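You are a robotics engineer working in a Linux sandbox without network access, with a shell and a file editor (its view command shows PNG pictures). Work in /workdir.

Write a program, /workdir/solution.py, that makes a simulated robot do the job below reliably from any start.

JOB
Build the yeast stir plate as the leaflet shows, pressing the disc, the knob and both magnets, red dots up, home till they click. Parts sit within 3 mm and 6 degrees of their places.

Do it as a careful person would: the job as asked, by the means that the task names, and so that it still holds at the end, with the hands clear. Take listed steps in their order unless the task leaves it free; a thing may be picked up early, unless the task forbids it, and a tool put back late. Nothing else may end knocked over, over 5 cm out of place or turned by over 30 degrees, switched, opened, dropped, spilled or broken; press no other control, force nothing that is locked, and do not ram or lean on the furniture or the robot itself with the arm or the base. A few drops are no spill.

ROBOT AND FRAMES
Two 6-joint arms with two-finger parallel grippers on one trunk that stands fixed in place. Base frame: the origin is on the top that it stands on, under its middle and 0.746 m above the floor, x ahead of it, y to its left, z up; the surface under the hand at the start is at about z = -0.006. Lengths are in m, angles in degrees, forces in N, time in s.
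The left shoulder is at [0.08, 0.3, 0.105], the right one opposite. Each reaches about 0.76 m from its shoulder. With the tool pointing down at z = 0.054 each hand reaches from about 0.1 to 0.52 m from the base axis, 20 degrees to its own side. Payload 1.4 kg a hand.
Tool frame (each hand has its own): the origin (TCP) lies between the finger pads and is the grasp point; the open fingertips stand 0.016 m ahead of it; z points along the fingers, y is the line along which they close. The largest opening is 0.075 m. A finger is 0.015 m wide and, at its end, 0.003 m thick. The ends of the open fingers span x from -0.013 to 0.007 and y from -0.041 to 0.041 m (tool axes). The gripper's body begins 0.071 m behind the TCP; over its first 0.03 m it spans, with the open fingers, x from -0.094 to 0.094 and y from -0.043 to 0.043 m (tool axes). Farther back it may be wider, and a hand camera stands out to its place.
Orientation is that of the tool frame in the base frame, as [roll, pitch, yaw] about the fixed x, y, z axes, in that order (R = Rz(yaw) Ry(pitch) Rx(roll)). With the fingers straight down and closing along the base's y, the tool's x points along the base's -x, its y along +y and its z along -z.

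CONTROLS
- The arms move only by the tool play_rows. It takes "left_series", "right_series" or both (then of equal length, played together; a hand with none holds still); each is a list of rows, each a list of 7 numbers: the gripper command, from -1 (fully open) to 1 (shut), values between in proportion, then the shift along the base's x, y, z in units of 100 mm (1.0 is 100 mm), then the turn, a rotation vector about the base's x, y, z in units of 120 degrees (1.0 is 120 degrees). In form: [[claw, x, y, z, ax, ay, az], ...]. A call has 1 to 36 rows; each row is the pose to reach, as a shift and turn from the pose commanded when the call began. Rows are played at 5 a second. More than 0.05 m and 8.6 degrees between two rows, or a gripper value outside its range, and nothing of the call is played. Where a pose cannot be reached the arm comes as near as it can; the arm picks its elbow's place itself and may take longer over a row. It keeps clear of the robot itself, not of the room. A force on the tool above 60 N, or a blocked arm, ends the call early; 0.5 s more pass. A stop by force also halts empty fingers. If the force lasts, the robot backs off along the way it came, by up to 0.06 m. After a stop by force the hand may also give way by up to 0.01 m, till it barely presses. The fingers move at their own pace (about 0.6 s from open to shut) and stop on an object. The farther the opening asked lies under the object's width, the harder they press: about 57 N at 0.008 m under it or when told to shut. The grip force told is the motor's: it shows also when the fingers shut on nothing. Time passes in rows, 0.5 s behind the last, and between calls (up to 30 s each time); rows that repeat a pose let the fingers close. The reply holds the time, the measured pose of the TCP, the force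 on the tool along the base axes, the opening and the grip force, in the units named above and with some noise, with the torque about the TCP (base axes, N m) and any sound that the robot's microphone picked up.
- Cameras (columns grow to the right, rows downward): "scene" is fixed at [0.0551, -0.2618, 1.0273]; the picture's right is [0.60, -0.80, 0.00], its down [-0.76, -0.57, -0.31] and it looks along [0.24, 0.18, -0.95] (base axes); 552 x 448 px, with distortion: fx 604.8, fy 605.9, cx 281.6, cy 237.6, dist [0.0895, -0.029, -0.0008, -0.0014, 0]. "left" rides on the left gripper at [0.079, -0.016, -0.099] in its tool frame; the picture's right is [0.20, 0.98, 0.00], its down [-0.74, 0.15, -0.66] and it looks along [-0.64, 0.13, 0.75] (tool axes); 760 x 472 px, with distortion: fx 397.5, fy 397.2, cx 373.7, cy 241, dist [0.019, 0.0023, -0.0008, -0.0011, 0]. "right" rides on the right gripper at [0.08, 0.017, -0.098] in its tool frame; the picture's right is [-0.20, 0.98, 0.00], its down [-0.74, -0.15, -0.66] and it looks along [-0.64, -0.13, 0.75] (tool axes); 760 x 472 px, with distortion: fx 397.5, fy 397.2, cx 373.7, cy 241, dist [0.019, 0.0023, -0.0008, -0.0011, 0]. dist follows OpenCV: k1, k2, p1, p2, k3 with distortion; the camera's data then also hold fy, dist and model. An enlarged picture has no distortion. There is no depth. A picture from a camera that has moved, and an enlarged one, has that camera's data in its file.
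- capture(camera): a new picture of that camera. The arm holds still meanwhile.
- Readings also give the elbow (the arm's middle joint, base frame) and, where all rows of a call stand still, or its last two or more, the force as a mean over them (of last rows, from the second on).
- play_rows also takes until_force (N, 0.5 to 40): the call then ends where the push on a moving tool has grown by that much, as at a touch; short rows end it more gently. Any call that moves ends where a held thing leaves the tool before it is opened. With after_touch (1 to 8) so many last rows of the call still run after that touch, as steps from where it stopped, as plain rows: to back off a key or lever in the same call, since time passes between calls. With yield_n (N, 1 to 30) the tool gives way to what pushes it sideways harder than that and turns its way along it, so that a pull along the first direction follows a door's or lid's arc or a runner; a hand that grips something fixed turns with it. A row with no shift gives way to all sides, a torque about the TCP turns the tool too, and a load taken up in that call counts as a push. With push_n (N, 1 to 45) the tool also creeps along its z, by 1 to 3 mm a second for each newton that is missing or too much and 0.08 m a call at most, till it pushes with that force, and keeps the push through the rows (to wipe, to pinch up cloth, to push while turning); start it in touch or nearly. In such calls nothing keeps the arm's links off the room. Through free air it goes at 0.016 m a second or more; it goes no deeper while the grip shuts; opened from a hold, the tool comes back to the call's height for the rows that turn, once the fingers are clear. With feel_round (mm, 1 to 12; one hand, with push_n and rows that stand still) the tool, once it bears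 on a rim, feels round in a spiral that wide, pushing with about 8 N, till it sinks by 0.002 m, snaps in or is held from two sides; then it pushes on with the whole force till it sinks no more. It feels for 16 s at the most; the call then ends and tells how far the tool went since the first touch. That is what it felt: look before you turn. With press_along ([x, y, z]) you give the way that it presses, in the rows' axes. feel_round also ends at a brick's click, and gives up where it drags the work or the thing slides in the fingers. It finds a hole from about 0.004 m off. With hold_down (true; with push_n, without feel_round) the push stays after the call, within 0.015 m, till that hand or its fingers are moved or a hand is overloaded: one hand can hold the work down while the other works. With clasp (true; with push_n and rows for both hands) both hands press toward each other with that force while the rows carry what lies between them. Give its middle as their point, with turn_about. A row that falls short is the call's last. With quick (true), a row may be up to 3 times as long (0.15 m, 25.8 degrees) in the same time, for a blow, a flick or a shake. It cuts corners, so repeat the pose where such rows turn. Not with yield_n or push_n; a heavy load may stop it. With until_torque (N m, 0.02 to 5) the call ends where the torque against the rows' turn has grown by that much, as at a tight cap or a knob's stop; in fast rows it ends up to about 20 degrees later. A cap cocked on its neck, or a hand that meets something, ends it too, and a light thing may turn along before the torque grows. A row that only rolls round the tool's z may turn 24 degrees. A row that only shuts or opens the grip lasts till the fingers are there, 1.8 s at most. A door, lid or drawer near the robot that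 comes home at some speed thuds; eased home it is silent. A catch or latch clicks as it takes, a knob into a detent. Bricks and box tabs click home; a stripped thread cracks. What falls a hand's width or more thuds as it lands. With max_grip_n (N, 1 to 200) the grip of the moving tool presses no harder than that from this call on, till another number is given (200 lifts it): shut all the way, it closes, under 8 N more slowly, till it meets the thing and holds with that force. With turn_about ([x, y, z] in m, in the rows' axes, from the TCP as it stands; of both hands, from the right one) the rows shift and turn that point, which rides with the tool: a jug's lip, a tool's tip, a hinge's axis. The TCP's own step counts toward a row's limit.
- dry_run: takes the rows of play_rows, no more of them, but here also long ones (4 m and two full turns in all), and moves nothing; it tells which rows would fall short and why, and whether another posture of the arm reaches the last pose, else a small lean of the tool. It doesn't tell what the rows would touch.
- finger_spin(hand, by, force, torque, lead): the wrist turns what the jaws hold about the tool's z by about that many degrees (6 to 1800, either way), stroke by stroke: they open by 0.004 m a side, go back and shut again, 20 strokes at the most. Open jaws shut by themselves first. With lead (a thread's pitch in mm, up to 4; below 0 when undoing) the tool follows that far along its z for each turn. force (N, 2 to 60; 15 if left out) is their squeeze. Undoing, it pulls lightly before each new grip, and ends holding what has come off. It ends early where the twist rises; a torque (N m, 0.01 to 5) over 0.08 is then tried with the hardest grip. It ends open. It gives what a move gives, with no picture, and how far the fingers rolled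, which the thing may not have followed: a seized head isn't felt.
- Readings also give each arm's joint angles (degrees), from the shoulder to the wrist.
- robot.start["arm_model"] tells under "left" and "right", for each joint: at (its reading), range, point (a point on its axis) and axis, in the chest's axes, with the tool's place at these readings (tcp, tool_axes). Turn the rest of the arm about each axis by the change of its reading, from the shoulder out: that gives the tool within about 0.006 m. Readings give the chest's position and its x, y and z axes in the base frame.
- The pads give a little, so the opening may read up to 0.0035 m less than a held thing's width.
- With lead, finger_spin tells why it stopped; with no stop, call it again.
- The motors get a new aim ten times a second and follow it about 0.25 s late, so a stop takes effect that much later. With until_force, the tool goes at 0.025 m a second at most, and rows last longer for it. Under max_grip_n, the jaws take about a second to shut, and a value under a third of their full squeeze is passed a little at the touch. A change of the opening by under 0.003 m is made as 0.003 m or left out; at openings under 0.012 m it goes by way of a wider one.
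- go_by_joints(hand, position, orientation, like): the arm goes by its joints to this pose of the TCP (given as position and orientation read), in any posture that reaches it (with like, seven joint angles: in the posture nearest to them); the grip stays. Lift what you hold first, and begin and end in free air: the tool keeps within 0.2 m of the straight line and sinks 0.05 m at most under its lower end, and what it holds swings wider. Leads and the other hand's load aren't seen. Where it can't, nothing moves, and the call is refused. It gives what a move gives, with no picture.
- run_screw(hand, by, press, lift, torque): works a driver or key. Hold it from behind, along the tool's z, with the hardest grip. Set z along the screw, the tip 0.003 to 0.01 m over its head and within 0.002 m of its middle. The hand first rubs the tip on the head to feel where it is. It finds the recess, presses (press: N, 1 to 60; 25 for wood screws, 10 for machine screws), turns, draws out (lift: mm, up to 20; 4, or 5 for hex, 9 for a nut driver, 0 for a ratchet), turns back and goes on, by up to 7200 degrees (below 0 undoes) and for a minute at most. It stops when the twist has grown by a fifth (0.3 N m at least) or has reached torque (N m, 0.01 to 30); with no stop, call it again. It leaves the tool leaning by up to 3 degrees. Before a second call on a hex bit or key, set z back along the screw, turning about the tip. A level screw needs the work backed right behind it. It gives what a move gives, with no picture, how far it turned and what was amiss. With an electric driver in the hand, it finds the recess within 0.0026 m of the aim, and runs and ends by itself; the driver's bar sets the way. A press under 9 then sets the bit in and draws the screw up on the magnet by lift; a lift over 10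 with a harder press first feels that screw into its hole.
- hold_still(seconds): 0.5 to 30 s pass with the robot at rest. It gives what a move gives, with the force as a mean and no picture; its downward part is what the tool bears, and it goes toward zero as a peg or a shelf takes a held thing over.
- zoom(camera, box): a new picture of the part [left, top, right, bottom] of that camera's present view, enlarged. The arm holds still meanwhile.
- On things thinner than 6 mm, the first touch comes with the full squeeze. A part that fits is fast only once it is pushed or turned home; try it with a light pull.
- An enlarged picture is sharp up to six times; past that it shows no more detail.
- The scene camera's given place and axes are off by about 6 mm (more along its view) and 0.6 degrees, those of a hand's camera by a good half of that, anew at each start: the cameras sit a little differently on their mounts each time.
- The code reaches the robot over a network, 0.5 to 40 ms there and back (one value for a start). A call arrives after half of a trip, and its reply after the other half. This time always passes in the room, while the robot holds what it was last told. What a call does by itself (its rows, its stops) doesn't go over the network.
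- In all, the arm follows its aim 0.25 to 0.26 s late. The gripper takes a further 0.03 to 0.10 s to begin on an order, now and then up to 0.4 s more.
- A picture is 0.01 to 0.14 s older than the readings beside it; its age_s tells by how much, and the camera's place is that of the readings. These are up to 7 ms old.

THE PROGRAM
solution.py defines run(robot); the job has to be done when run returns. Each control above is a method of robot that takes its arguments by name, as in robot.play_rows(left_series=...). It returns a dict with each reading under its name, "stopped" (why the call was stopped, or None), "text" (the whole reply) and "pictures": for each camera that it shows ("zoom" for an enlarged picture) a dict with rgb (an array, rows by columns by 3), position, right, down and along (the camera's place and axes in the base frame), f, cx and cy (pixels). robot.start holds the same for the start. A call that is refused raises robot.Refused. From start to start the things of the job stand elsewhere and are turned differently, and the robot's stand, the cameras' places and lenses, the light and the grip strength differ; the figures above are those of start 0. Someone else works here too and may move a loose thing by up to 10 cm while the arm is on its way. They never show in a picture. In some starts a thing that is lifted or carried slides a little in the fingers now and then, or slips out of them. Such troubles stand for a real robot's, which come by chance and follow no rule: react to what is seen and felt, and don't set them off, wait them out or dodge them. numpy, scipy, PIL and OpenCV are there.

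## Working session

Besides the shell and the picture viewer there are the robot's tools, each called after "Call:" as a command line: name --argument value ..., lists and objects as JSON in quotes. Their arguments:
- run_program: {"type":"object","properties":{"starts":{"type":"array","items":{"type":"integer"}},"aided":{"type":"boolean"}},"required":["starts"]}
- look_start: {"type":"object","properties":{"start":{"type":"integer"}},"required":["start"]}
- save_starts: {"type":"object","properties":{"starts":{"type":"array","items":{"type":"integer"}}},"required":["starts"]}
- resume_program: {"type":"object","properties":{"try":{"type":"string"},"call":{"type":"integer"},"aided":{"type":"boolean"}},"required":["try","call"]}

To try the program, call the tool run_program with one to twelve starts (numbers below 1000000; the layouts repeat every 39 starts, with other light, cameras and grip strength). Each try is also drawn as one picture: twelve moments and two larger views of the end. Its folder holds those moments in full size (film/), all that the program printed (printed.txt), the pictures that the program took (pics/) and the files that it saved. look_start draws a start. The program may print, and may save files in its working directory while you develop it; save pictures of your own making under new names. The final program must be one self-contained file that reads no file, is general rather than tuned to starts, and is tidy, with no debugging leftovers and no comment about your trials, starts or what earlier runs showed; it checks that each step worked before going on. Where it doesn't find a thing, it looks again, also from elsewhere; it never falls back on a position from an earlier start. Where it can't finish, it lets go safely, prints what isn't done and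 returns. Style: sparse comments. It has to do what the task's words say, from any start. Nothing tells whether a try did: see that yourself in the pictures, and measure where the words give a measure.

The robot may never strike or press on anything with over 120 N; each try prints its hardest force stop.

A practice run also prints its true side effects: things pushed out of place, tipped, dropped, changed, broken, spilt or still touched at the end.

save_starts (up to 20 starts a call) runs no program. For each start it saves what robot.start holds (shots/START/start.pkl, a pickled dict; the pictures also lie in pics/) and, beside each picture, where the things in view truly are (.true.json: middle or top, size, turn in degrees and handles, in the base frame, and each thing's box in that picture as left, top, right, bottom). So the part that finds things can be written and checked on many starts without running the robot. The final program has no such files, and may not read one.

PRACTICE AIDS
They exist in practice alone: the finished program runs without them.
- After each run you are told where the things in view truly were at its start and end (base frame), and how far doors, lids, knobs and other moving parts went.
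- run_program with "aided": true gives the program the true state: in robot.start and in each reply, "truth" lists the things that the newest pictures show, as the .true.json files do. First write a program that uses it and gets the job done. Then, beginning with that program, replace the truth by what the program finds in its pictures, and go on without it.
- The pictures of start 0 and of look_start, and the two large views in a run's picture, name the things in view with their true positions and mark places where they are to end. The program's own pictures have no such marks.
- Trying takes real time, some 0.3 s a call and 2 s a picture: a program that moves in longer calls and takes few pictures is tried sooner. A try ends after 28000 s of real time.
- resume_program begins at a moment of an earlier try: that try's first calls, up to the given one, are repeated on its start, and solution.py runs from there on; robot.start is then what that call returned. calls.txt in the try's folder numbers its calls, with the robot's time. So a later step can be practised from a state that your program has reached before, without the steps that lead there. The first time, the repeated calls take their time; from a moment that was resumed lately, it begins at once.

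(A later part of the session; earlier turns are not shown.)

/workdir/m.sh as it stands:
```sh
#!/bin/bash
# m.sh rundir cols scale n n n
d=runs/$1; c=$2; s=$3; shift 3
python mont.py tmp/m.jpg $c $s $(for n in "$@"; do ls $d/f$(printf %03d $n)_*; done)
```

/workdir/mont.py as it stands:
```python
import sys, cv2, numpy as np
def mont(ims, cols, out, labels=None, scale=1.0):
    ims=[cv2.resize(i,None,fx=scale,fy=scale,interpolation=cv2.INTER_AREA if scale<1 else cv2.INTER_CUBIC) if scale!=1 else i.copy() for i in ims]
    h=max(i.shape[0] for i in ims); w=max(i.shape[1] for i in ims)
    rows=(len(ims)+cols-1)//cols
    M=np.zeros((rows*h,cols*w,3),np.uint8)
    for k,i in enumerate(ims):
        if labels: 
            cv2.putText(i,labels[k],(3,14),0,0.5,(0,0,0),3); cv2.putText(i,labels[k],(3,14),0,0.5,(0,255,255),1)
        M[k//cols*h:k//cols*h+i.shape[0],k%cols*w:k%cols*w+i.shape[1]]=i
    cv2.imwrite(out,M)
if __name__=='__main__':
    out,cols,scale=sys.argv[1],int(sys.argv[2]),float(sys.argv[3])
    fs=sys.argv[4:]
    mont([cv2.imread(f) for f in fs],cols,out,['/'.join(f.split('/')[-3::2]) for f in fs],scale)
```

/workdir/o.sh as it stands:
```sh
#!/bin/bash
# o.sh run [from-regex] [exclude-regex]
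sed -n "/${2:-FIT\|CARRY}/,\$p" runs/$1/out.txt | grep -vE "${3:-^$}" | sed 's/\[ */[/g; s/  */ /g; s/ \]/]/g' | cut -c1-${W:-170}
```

```bash
cd /workdir && ./o.sh 022_start0 "CARRY" "fit.* [01].[0-9]*$|enlarged|state|regis" | head -130
```

```text
237|280 CARRY magnet right 2.344 [0.18 -0.05 -0.]
240|295 magnet f081 [0.43 -0.13] k 0 0.89 rival 0.75 lying 0.89 up 0.24
240|295 pick magnet [-0.97 -0.94 0.16] [0. 0. -3.4]
243|298 magnet f082 [0.43 -0.13] k 0 0.89 rival 0.73 lying 0.89 up 0.25
243|298 pick magnet [-1.1 -1.14 0.24] [0. 0. -3.55]
257|309 width 10.0 11.62 [0.77 0.6 -0.22]
261|316 held f083 magnet 0.92 n46 [0.65 0.37 0.01] [0. -1.87 -0.11]
273|326 put [-0.53 0.65 4.51] [-0.6 0.6 14.4]
278|331 magnet f084 [0.18 -0.06] k 0 0.88 rival 0.74 lying 0.88 up 0.41
278|331 transfer magnet 2 25 0.504
278|331 CARRY magnet right 1.984 [0.23 -0.06 -0.01]
280|335 magnet f085 [0.18 -0.06] k 1 0.89 rival 0.43 lying 0.89 up 0.57
280|335 pick magnet [-0.1 2.77 -0.13] [0. -0. 1.63]
283|338 magnet f086 [0.18 -0.06] k 1 0.88 rival 0.34 lying 0.88 up 0.44
283|338 pick magnet [-1.44 4.53 0.07] [-0. 0. 0.32]
297|350 width 9.9 11.619 [3.2 -0.05 -0.09]
301|357 held f087 magnet 0.99 n47 [1.25 -0.56 0.04] [0.03 0.35 0.45]
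305|362 put [1.13 0.49 -1.36] [-1.8 -0.9 2.]
310|366 magnet f088 [0.23 -0.06] k 36 0.81 rival 0.16 lying 0.20 up 0.81
310|366 FIT magnet right 1.216 -0.0
312|373 magnet f089 [0.23 -0.06] k 36 0.82 rival 0.19 lying 0.26 up 0.82
312|373 pick magnet [0.61 -1.1 -0.05] [0. 0. 0.]
315|376 magnet f090 [0.23 -0.06] k 36 0.82 rival 0.19 lying 0.28 up 0.82
315|376 pick magnet [0.55 -0.98 -0.04] [0. 0. 0.]
325|384 width 9.9 11.616 [-0.54 0.01 -0.44]
329|391 held f091 magnet 0.99 n37 [0.21 -0.61 -2.74] [0.02 0.96 0.01]
337|397 held f093 magnet 0.97 n36 [-0.06 -0.01 0.04] [-0. -0.49 -0.01]
337|397 fit f094 case 0.74 n334 [-0.21 -0.04 -0.09]
337|397 line [-0.5 -0.51 -9.15] [-0.23 0.34 0.13]
337|397 TRUTH magnet(-13.1,-0.4 z46.5 yaw-123 tilt1)
339|397 held f095 magnet 0.98 n36 [0.02 0.2 -0.01] [0.04 -0.31 0.01]
339|397 fit f096 case 0.75 n337 [-0.13 -0.25 0.09]
339|397 line [-0.3 -0.27 -8.99] [-0.07 0.02 0.18]
339|397 TRUTH magnet(-13.1,-0.4 z46.5 yaw-123 tilt1)
346|404 lowered [0.12 0.19 2.75] [-0.4 -0.4 4.6]
347|405 press [0.11 0.1 2.55] [1.3 1.3 9.2]
348|407 press [-0.1 0.1 2.45] [-0.5 1.5 11.5]
349|408 press [-0.22 0.1 2.41] [0.2 1.9 14.]
350|410 press [-0.14 0.61 1.47] [0.9 2.7 16.7]
351|412 press [-0.06 1.02 1.08] [-0.4 1.9 18.3]
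352|413 press [-0.17 1.32 0.94] [-0.6 3.3 23.]
360|420 SEATED magnet [-0.02 0.08 -0.33] [-0.06 0.04 0.01] False
360|420 TRUTH magnet(-15.9,1.2 z33.1 yaw-114 tilt42)
360|420 SETBACK the magnet is not in its seat
372|428 magnet f102 [0.38 -0.] k 29 0.87 rival 0.78 lying 0.87 up 0.27
374|433 magnet f103 [0.55 0.54] k 21 0.58 rival 0.58 lying 0.58 up 0.00
374|433 magnet f104 [0.57 0.53] k 4 0.56 rival 0.51 lying 0.56 up 0.00
376|436 magnet f105 [0.57 0.52] k 21 0.66 rival 0.60 lying 0.66 up 0.00
378|441 magnet f106 [0.57 0.52] k 16 0.25 rival 0.25 lying 0.28 up 0.00
379|441 magnet f107 [0.57 0.52] k 16 0.25 rival 0.26 lying 0.28 up 0.00
380|441 magnet f108 [0.65 0.14] k 12 0.76 rival 0.76 lying 0.76 up 0.00
380|441 REPLAN the magnet is not where it was
382|448 magnet f109 [0.65 0.14] k 9 0.81 rival 0.81 lying 0.81 up 0.00
382|448 SETBACK no grip reaches the magnet
394|454 magnet f113 [0.38 -0.] k 29 0.87 rival 0.78 lying 0.87 up 0.27
396|462 magnet f114 [0.65 0.13] k 9 0.84 rival 0.84 lying 0.84 up 0.00
396|462 SETBACK no grip reaches the magnet
408|469 magnet f118 [0.38 -0.] k 29 0.87 rival 0.77 lying 0.87 up 0.27
410|477 magnet f119 [0.65 0.13] k 9 0.84 rival 0.84 lying 0.84 up 0.00
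410|477 SETBACK no grip reaches the magnet
422|483 magnet f123 [0.38 -0.] k 29 0.87 rival 0.78 lying 0.87 up 0.27
424|491 magnet f124 [0.65 0.13] k 9 0.83 rival 0.83 lying 0.83 up 0.00
424|491 SETBACK no grip reaches the magnet
436|498 magnet f128 [0.38 -0.] k 29 0.87 rival 0.78 lying 0.87 up 0.27
445|498 magnet f132 [0.38 -0.] k 29 0.87 rival 0.78 lying 0.87 up 0.27
446|498 TRUTH board(-0.8,46.7 z6.2 yaw-180 tilt0) fan(0.7,0.1 z10.3 yaw-90 tilt0) disc(0.7,0.1 z28.9 yaw-180 tilt0) magnet(-15.9,1.3 z33.1 yaw-114 tilt42)
446|498 END cpu 68.03
```

```bash
cd /workdir && ./m.sh 022_start0 4 1 83 87 91 93 94 85 86 90; cp tmp/m.jpg tmp/m1.jpg; ls runs/022_start0/pics/*.png | awk -F/ '{print $4}' | tr '\n' ' ' | cut -c600-1500; ls runs/022_start0/film
```

```text
om.png 171_zoom.png 179_zoom.png 188_zoom.png 215_zoom.png 216_zoom.png 219_zoom.png 222_zoom.png 240_zoom.png 241_zoom.png 248_zoom.png 252_zoom.png 267_zoom.png 268_zoom.png 272_zoom.png 275_zoom.png 294_zoom.png 312_zoom.png 314_zoom.png 317_zoom.png 336_zoom.png 346_zoom.png 348_zoom.png 351_zoom.png 366_zoom.png 367_zoom.png 374_zoom.png 376_zoom.png 398_zoom.png 399_zoom.png 403_zoom.png 404_zoom.png 405_zoom.png 406_zoom.png 407_zoom.png 408_zoom.png 409_zoom.png 410_zoom.png 411_zoom.png 413_left.png 415_left.png 417_zoom.png 418_zoom.png 419_left.png 422_zoom.png 426_zoom.png 427_zoom.png 428_zoom.png 429_zoom.png 430_zoom.png 431_zoom.png 432_zoom.png 433_zoom.png 434_zoom.png 436_zoom.png 440_zoom.png 441_zoom.png 442_zoom.png 443_zoom.png 444_zoom.png 445_zoom.png 446_zoom.png 447_zoom.png 448_zoom.png 451_zoom.png 455_zoom.png 456_zoom.png 457_zoom.png 458_zoom.png 459_zoom.p
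00_0s.png
01_18s.png
02_47s.png
03_74s.png
04_99s.png
05_124s.png
06_173s.png
07_220s.png
08_274s.png
09_340s.png
10_420s.png
11_505s.png
```

View /workdir/tmp/m1.jpg

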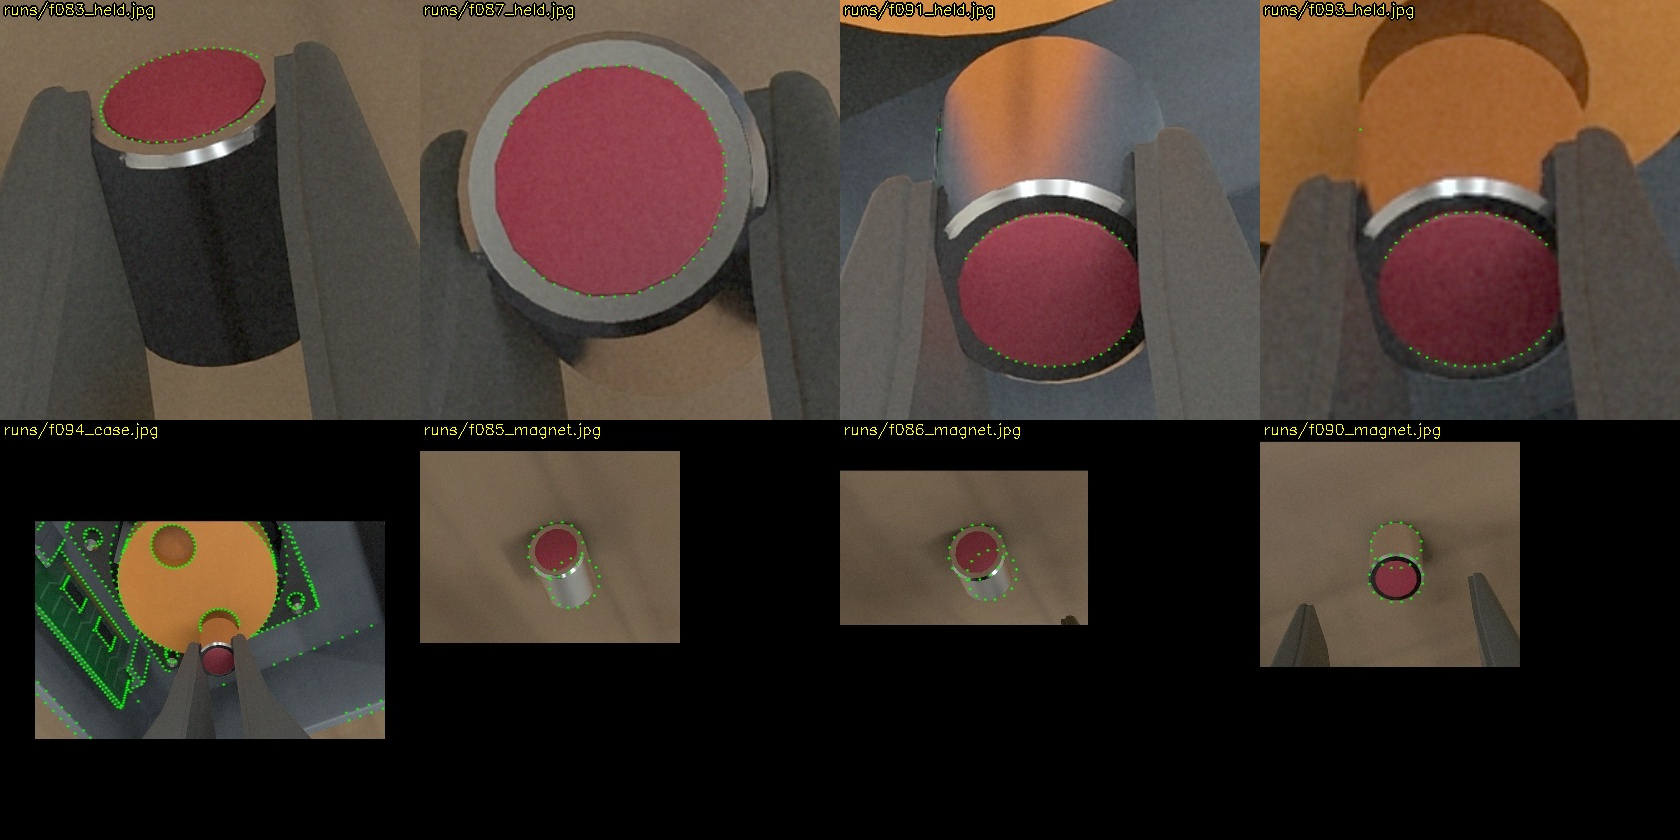

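```bash
cd /workdir && ls && wc -l src/*.py
```

```text
__pycache__
build.sh
dev.py
ds.py
exp.sh
m.sh
mont.py
o.sh
pics
runs
shots
solution.py
src
start0
tmp
tr.py
   150 src/a_kin.py
    42 src/b_cam.py
   263 src/c_shapes.py
   161 src/d_fit.py
   136 src/e_world.py
   107 src/f_room.py
    63 src/g_leaflet.py
   179 src/h_arm.py
   178 src/i_spot.py
   315 src/j_bench.py
   249 src/k_plan.py
   107 src/l_look.py
   185 src/m_handle.py
    92 src/n_job.py
    81 src/x_dev.py
    62 src/x_exp.py
  2370 total
```

```bash
cd /workdir && cat src/a_kin.py src/b_cam.py src/c_shapes.py
```

```text
import copy
import itertools
import re
import time
from collections import namedtuple

import cv2
import numpy as np
from scipy import ndimage, optimize
from scipy.spatial import ConvexHull
from scipy.spatial.transform import Rotation

MM = 1e-3
DEG = np.pi / 180
EX, EY, EZ = np.eye(3)
HANDS = ("left", "right")


# ---------------------------------------------------------------- geometry

def unit(v):
    v = np.asarray(v, float)
    return v / np.maximum(np.linalg.norm(v, axis=-1, keepdims=True), 1e-12)


def norm(v):
    return float(np.linalg.norm(v))


def rot(vector):
    return cv2.Rodrigues(np.asarray(vector, float).reshape(3, 1))[0]


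def rotvec(R):
    return Rotation.from_matrix(R).as_rotvec()


def pose(p=(0, 0, 0), R=None):
    T = np.eye(4)
    T[:3, 3] = p
    if R is not None:
        T[:3, :3] = R
    return T


def spin(angle, axis=EZ):
    return pose(R=rot(axis * angle))


def flat_pose(x, y, z, yaw):
    return pose((x, y, z), rot(EZ * yaw))


def inv(T):
    return pose(-T[:3, :3].T @ T[:3, 3], T[:3, :3].T)


def apply(T, points):
    return np.asarray(points, float) @ T[:3, :3].T + T[:3, 3]


def shifted(T, shift):
    return pose(T[:3, 3] + shift, T[:3, :3])


def yaw_of(T):
    return np.arctan2(T[1, 0], T[0, 0])


def wrap(angle, period=2 * np.pi):
    return (angle + period / 2) % period - period / 2


def angle_between(a, b):
    return float(np.arccos(np.clip(unit(a) @ unit(b), -1, 1)))


def gap(A, B):
    """Shift and turn, in base axes, that lead from pose A to pose B."""
    return B[:3, 3] - A[:3, 3], rotvec(B[:3, :3] @ A[:3, :3].T)


def blend(A, B, t):
    shift, turn = gap(A, B)
    return pose(A[:3, 3] + t * shift, rot(t * turn) @ A[:3, :3])


# -------------------------------------------------------------- kinematics

ARM_BASE = {"left": np.array([0.06, 0.3, 0.105]), "right": np.array([0.06, -0.3, 0.105])}
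SHOULDER, UPPER_ARM, WRIST_LINK = 0.02, 0.264, 0.074
FOREARM, FOREARM_BEND = np.hypot(0.245, 0.06), np.arctan2(0.06, 0.245)
WRIST_TO_TCP = np.array([0.044, 0, 0.1663])
TOOL_AT_ZERO = np.array([[0, 0, 1], [0, 1, 0], [-1, 0, 0.]])
JOINT_LOW = np.radians([-148, -88, -74, -88, -88, -118])
JOINT_HIGH = np.radians([148, 118, 85, 88, 88, 118])


def joints_from_reading(hand, angles):
    q = np.radians(np.array(angles)[[0, 1, 3, 4, 5, 6]] - [0, 0, 90, 0, 90, 0])
    return q * [-1, 1, 1, 1, -1, -1] if hand == "left" else q


def read_pose(reply, hand):
    return pose(reply[hand + "_position"],
                Rotation.from_euler("xyz", reply[hand + "_orientation"], degrees=True).as_matrix())


def chain(hand, q):
    """Tool pose, and a point on each joint's axis with that axis."""
    R1 = rot(EZ * q[0])
    out, side = R1[:, 0], R1[:, 1]
    shoulder = ARM_BASE[hand] + SHOULDER * out
    elbow = shoulder + UPPER_ARM * (np.sin(q[1]) * out + np.cos(q[1]) * EZ)
    slope = q[1] + q[2] - FOREARM_BEND
    knuckle = elbow + FOREARM * (np.cos(slope) * out - np.sin(slope) * EZ)
    R4 = R1 @ rot(EY * (q[1] + q[2] + q[3]))
    wrist = knuckle + WRIST_LINK * R4[:, 0]
    R = R4 @ rot(-EZ * q[4]) @ rot(EX * q[5]) @ TOOL_AT_ZERO
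    points = np.array([ARM_BASE[hand], shoulder, elbow, knuckle, wrist, wrist])
    axes = np.array([EZ, side, side, side, -R4[:, 2], R[:, 2]])
    return pose(wrist + R @ WRIST_TO_TCP, R), points, axes


def solve_joints(hand, T, stretch=False):
    """Elbow-up joint angles for a tool pose, or None out of reach."""
    R = T[:3, :3]
    w = T[:3, 3] - R @ WRIST_TO_TCP - ARM_BASE[hand]
    q0 = np.arctan2(w[1], w[0])
    M = rot(-EZ * q0) @ R @ TOOL_AT_ZERO.T
    pitch = np.arctan2(-M[2, 0], M[0, 0])
    r = np.hypot(w[0], w[1]) - SHOULDER - WRIST_LINK * np.cos(pitch)
    z = w[2] + WRIST_LINK * np.sin(pitch)
    d = min(np.hypot(r, z), UPPER_ARM + FOREARM - 1e-6 * stretch)
    if not 0.05 < d < UPPER_ARM + FOREARM:
        return None
    q1 = np.arctan2(r, z) - np.arccos((UPPER_ARM ** 2 + d * d - FOREARM ** 2) / (2 * UPPER_ARM * d))
    inner = np.arccos((UPPER_ARM ** 2 + FOREARM ** 2 - d * d) / (2 * UPPER_ARM * FOREARM))
    q2 = np.pi / 2 - inner + FOREARM_BEND
    return np.array([q0, q1, q2, wrap(pitch - q1 - q2), -np.arcsin(np.clip(M[1, 0], -1, 1)),
                     np.arctan2(-M[1, 2], M[1, 1])])


def joint_margin(q):
    return -1.0 if q is None else float(np.minimum(q - JOINT_LOW, JOINT_HIGH - q).min())


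def pointing_down(yaw, tilt=0.0):
    """Tool axes with the fingers down; a tilt above 0 swings them away from the camera's side."""
    return rot(EZ * yaw) @ np.diag([-1.0, 1, -1]) @ rot(-EY * tilt)


# ----------------------------------------------------------------- cameras

class View:
    """One picture with its lens and the pose of its camera."""

    def __init__(self, picture):
        self.rgb = np.ascontiguousarray(picture["rgb"], dtype=np.uint8)
        self.size = np.array(self.rgb.shape[1::-1])
        self.focal = np.array([picture["f"], picture.get("fy", picture["f"])], float)
        self.centre = np.array([picture["cx"], picture["cy"]], float) - 0.5
        self.dist = np.array(picture.get("dist", np.zeros(5)), float)
        u, _, vt = np.linalg.svd(np.column_stack([picture["right"], picture["down"], picture["along"]]))
        self.T = pose(picture["position"], u @ vt)

    def pixels(self, local):
        z = np.maximum(local[..., 2], 1e-3)
        x, y = np.clip(local[..., 0] / z, -1.6, 1.6), np.clip(local[..., 1] / z, -1.6, 1.6)
        k1, k2, p1, p2, k3 = self.dist
        r2 = x * x + y * y
        gain = 1 + r2 * (k1 + r2 * (k2 + r2 * k3))
        u = x * gain + 2 * p1 * x * y + p2 * (r2 + 2 * x * x)
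        v = y * gain + p1 * (r2 + 2 * y * y) + 2 * p2 * x * y
        return np.stack([u, v], -1) * self.focal + self.centre

    def project(self, points):
        return self.pixels(apply(inv(self.T), points))

    def local_rays(self, uv):
        uv = np.asarray(uv, float)
        ray = np.concatenate([(uv - self.centre) / self.focal, np.ones(uv.shape[:-1] + (1,))], -1)
        for _ in range(4 if self.dist.any() else 0):
            ray[..., :2] -= (self.pixels(ray) - uv) / self.focal
        return ray

    def on_plane(self, uv, z):
        ray = self.local_rays(uv) @ self.T[:3, :3].T
        return self.T[:3, 3] + ray * ((z - self.T[2, 3]) / np.minimum(ray[..., 2:], -1e-3))

    def inside(self, uv, margin=0):
        return ((uv >= margin) & (uv <= self.size - 1 - margin)).all(-1)


# ------------------------------------------------------------------ shapes

def hull_planes(corners, grow=0.0):
    planes = np.unique(ConvexHull(corners).equations.round(7), axis=0)
    planes[:, -1] -= grow
    return planes


def hidden(solids, points, eye):
    """Which of the points lie behind one of the convex solids, as seen from the eye."""
    if not solids:
        return np.zeros(len(points), bool)
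    planes = np.concatenate(solids)
    first = np.cumsum([0] + [len(s) for s in solids[:-1]])
    height = points @ planes[:, :3].T + planes[:, 3]
    rise = (eye - points) @ planes[:, :3].T
    t = -height / np.where(np.abs(rise) < 1e-12, 1e-12, rise)
    enter = np.maximum.reduceat(np.where(rise <= -1e-12, t, 0), first, axis=1)
    leave = np.minimum.reduceat(np.where(rise > -1e-12, t, 1), first, axis=1)
    return (np.maximum(enter, 0) < np.minimum(leave, 1)).any(1)


def moved_solids(T, solids, scale=1.0):
    back = np.diag([1, 1, 1, scale]) @ inv(T)
    return [planes @ back for planes in solids]


class Shape:
    """Edges and convex solids of a thing; built in mm at its nominal size, kept in m."""

    def __init__(self, step):
        self.step = step
        self.samples = np.zeros((0, 9))
        self.solids = []
        self.corners = np.zeros((0, 3))
        self.paint = np.zeros((0, 3))

    def _add(self, points, tangents, weight, radius=0.0, flare=0.0):
        rows = np.zeros((len(points), 9))
        rows[:, :3], rows[:, 3:6] = points * MM, unit(tangents)
        rows[:, 6], rows[:, 7], rows[:, 8] = weight, radius * MM, flare
        self.samples = np.vstack([self.samples, rows])

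    def _spread(self, length, step):
        n = max(int(round(length / (step or self.step))), 1)
        return (np.arange(n) + 0.5) / n

    def line(self, a, b, weight=1.0, step=None):
        a, b = np.array(a, float), np.array(b, float)
        self._add(a + self._spread(norm(b - a), step)[:, None] * (b - a), b - a, weight)

    def path(self, corners, z, weight=1.0, step=None, closed=True):
        for a, b in zip(corners, corners[1:] + corners[:closed]):
            self.line((*a, z), (*b, z), weight, step)

    def uprights(self, corners, z0, z1, weight=1.0, step=None):
        for corner in corners:
            self.line((*corner, z0), (*corner, z1), weight, step)

    def ring(self, x, y, z, radius, weight=1.0, step=None):
        a = 2 * np.pi * self._spread(2 * np.pi * radius, step)
        self._add(np.c_[x + radius * np.cos(a), y + radius * np.sin(a), z + 0 * a],
                  np.c_[-np.sin(a), np.cos(a), 0 * a], weight)

    def solid(self, corners):
        corners = np.array(corners, float) * MM
        self.solids.append(hull_planes(corners, -0.1 * MM))
        self.corners = np.vstack([self.corners, corners])

    def prism(self, corners, z0, z1):
        self.solid([(*c, z) for c in corners for z in (z0, z1)])

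    def cone(self, x, y, z0, z1, r0, r1, weight=1.0, step=None):
        """An upright round solid with its two outlines, which depend on the view."""
        a = np.arange(16) * np.pi / 8
        self.solid([(x + r * np.cos(b), y + r * np.sin(b), z) for b in a for r, z in ((r0, z0), (r1, z1))])
        t = self._spread(z1 - z0, step)
        for side in (-1, 1) if weight else ():
            self._add(np.c_[x + 0 * t, y + 0 * t, z0 + t * (z1 - z0)], EZ, weight,
                      side * (r0 + t * (r1 - r0)), side * (r1 - r0) / (z1 - z0))

    def painted(self, xs, ys, zs):
        """Marks points just off the skin where the thing has its own colour."""
        self.paint = np.vstack([self.paint, np.array(list(itertools.product(xs, ys, zs))) * MM])

    def joined(self, others):
        """This shape with others on it, each given with its pose."""
        whole = copy.copy(self)
        for other, T in others:
            rows = other.samples.copy()
            rows[:, :3], rows[:, 3:6] = apply(T, rows[:, :3]), rows[:, 3:6] @ T[:3, :3].T
            whole.samples = np.vstack([whole.samples, rows])
            whole.solids = whole.solids + moved_solids(T, other.solids)
            whole.corners = np.vstack([whole.corners, apply(T, other.corners)])
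            whole.paint = self.paint if len(self.paint) else apply(T, other.paint)
        return whole

    def seen_from(self, eye):
        """Points, tangents and weights of the edge samples, and which of them face the eye."""
        points, tangents = self.samples[:, :3], self.samples[:, 3:6]
        radius, flare = self.samples[:, 7:8], self.samples[:, 8:9]
        level = (eye - points) * [1, 1, 0]
        reach = np.linalg.norm(level, axis=1, keepdims=True) + 1e-9
        lean = (np.abs(radius) + np.sign(radius) * flare * (eye[2] - points[:, 2:])) / reach
        outward = np.sign(radius) * lean * level / reach
        outward += np.sqrt(np.maximum(1 - lean ** 2, 0)) * np.cross(EZ, level / reach)
        points, tangents = points + radius * outward, unit(tangents + flare * outward)
        seen = (np.abs(lean[:, 0]) < 0.9) & ~hidden(self.solids, points, eye)
        seen &= np.abs((unit(eye - points) * tangents).sum(1)) < 0.97
        return points, tangents, self.samples[:, 6], seen


def oblong(x0, x1, y0, y1):
    return [(x0, y0), (x1, y0), (x1, y1), (x0, y1)]


def square(half):
    return oblong(-half, half, -half, half)


def case_shape(out=64, inner=60.3, rim=49.5, floor=6, front=114, desk=29, pin=24, pin_r=1.95, pin_z=30.1, tip_z=33, tip_r=0.7,
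               foot_r=4.9, foot_z=9.7, gy=47.1, gw=5, gx0=23, gx1=32, gz=25.8, sw=2.9, sx=29, ky=92.1, kr=2.9, kz=40.5, kt=42, ktr=1.9):
    s = Shape(4)
    s.prism(oblong(-out, out, -front, out), 0, floor)
    s.prism(oblong(-out, out, -front, -inner), 0, desk)
    for a in (-1, 1):
        s.prism(oblong(a * inner, a * out, -out, out), 0, rim)
        s.prism(oblong(-out, out, a * inner, a * out), 0, rim)
        guide = oblong(a * gx0, a * gx1, gy - gw, gy + gw)
        s.prism(guide, 0, gz)
        s.path(guide + oblong(a * gx0, a * sx, gy + sw, gy - sw), gz, step=2)
        s.uprights(guide, floor, gz, step=3)
    s.path(square(out), rim)
    s.path(square(inner), rim)
    s.path(square(inner), floor, 0.5, 6)
    s.uprights(square(inner), floor, rim, 0.5, 6)
    s.path(oblong(-out, out, -front, out), 0, 0.5)
    s.path([(-out, -out), (-out, -front), (out, -front), (out, -out)], desk)
    s.uprights([(-out, out), (out, out)], 0, rim)
    s.uprights([(-out, -out), (out, -out)], desk, rim)
    s.uprights([(-out, -front), (out, -front)], 0, desk)
    for x, y in square(pin):
        s.cone(x, y, 0, foot_z, foot_r, foot_r, 0)
        s.ring(x, y, foot_z, foot_r, 0.5, 3)
        s.ring(x, y, floor, foot_r, 0.5, 3)
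        s.cone(x, y, foot_z, pin_z, pin_r, pin_r, step=2.5)
        s.cone(x, y, pin_z, tip_z, pin_r, tip_r, step=1.5)
    s.cone(0, -ky, desk, kz, kr, kr, step=1.5)
    s.cone(0, -ky, kz, kt, kr, ktr, step=1)
    s.ring(0, -ky, kt, ktr, step=1)
    s.ring(0, -ky, desk, kr, step=1.5)
    s.painted((-50, -12, 12, 50), (-106, -75, -40, 0, 35), (floor + 1, desk + 1))
    return s


def fan_shape(half=30, top=18, hole=24, hole_r=2.7, duct=28.2, hub=12.8, hub_z=17.5, kr=2.5, kz=21.8, kt=23.5, ktr=1.5):
    s = Shape(2)
    s.prism(square(half), 0, top)
    s.path(square(half), top)
    s.path(square(half), 0, 0.6)
    s.uprights(square(half), 0, top)
    for x, y in square(hole):
        s.ring(x, y, top, hole_r, step=1.2)
    s.ring(0, 0, top, duct, 0.7, 3)
    s.cone(0, 0, 0, hub_z, hub, hub, 0)
    s.ring(0, 0, hub_z, hub, 0.4, 3)
    s.cone(0, 0, hub_z, kz, kr, kr, step=1)
    s.cone(0, 0, kz, kt, kr, ktr, step=1)
    s.ring(0, 0, kt, ktr, step=1)
    s.painted((-27, -9, 9, 27), (-27, -9, 9, 27), (top,))
    return s


def disc_shape(r=24, top=12, hole=14.5, hole_r=6.25):
    s = Shape(2)
    s.cone(0, 0, 0, top, r, r)
    s.ring(0, 0, 0, r, 0.7)
    s.ring(0, 0, top, r)
    for a in (-1, 1):
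        s.ring(a * hole, 0, top, hole_r, step=1.2)
    s.painted((-6, 0, 6), (-18, -9, 0, 9, 18), (top,))
    return s


def top_shape(half=64, under=6.5, face=8.8, top=20, out=28.9, inner=24.8):
    s = Shape(3)
    s.prism(square(half), under, face)
    s.path(square(half), face)
    s.path(square(half), under, 0.4, 6)
    s.cone(0, 0, face, top, out, out, 0.5)
    s.ring(0, 0, top, out)
    s.ring(0, 0, top, inner)
    s.ring(0, 0, face, out, 0.5)
    s.prism(square(59.5), 0, under)
    s.painted((-55, -35, 35, 55), (-55, -20, 20, 55), (face,))
    return s


def knob_shape(r=13.8, side=16.5, top=19, top_r=11, cap=8.9, r1=13.4):
    s = Shape(1.5)
    s.cone(0, 0, 0, side, r, r1)
    s.cone(0, 0, side, top, r1, top_r, 0)
    s.ring(0, 0, 0, r, 0.5)
    s.ring(0, 0, side, r1, 0.5)
    s.ring(0, 0, top, top_r, 0.5)
    s.ring(0, 0, top, cap, step=1)
    s.painted((-5, 0, 5), (-5, 0, 5), (top,))
    return s


MAGNET_RADIUS, MAGNET_HEIGHT, DOT_RADIUS = 5.95 * MM, 15 * MM, 4.65 * MM


def magnet_shape():
    s = Shape(1)
    s.cone(0, 0, 0, MAGNET_HEIGHT / MM, MAGNET_RADIUS / MM, MAGNET_RADIUS / MM, 0.3)
    s.ring(0, 0, MAGNET_HEIGHT / MM, DOT_RADIUS / MM, step=0.5)
    s.painted((-2, 0, 2), (-2, 0, 2), (MAGNET_HEIGHT / MM,))
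    return s


def board_shape(half=28, t=0.8, top=36, c0=4.1, c1=14, z0=9.4, z1=19, ct=2.4):
    s = Shape(1.5)
    s.prism(oblong(-half, half, -t, t), 0, top)
    s.uprights(oblong(-half, half, -t, t), 0, top)
    for z in (0, top):
        s.path(oblong(-half, half, -t, t), z)
    for a in (-1, 1):
        chip = oblong(a * c0, a * c1, -ct, ct)
        s.prism(chip, z0, z1)
        s.uprights(chip, z0, z1, 0.5)
        s.path(chip, z1, 0.5)
    s.painted((-24, -12, 0, 12, 24), (-t, t), (24, 30, 35))
    return s


def block_shape(hx=40, hy=22, foot=5.8, rx=40, ry=11.7, slot=1.4, top=16):
    s = Shape(3)
    s.prism(oblong(-hx, hx, -hy, hy), 0, foot)
    s.path(oblong(-hx, hx, -hy, hy), 0, 0.5)
    s.path(oblong(-hx, hx, -hy, hy), foot)
    s.path(oblong(-rx, rx, -ry, ry), foot, 0.5)
    for a in (-1, 1):
        s.prism(oblong(-rx, rx, a * slot, a * ry), 0, top)
        s.path(oblong(-rx, rx, a * slot, a * ry), top)
    s.uprights(oblong(-rx, rx, -ry, ry), foot, top, 0.5)
    return s


def finger_shape(half=37.5, fx=6.8, fx2=7, tz=16.4, bx=-6.3, sx=-37.7, sz=-22, sy=1.1, fy=2, o0=2.75, o1=5.9, o1z=-3, o2=13.7, o2z=-28, i0=0.3, o3=5.3):
    s = Shape(1.5)
    for a in (-1, 1):
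        def at(x, y, z):
            return x, a * (half + y), z
        s.line(at(fx - 2, i0, tz), at(bx + 1, i0, tz), 2)
        s.line(at(bx - 1, i0, tz - 1), at(sx, sy, sz), 1, 2.5)
        s.line(at(fx, o0, tz - 2), at(fx, o1, o1z), 2)
        s.line(at(fx, o3, o1z - 2), at(fx2, o2, o2z), 1, 2.5)
        s.line(at(fx - 0.6, i0 + 0.6, tz - 0.6), at(fx - 0.6, i0 + 1.8, tz - 0.6), 4, 0.4)
        s.corners = np.vstack([s.corners, np.array([at(fx, 0, tz), at(sx, sy, sz), at(fx, o2, o2z)]) * MM])
    return s
```

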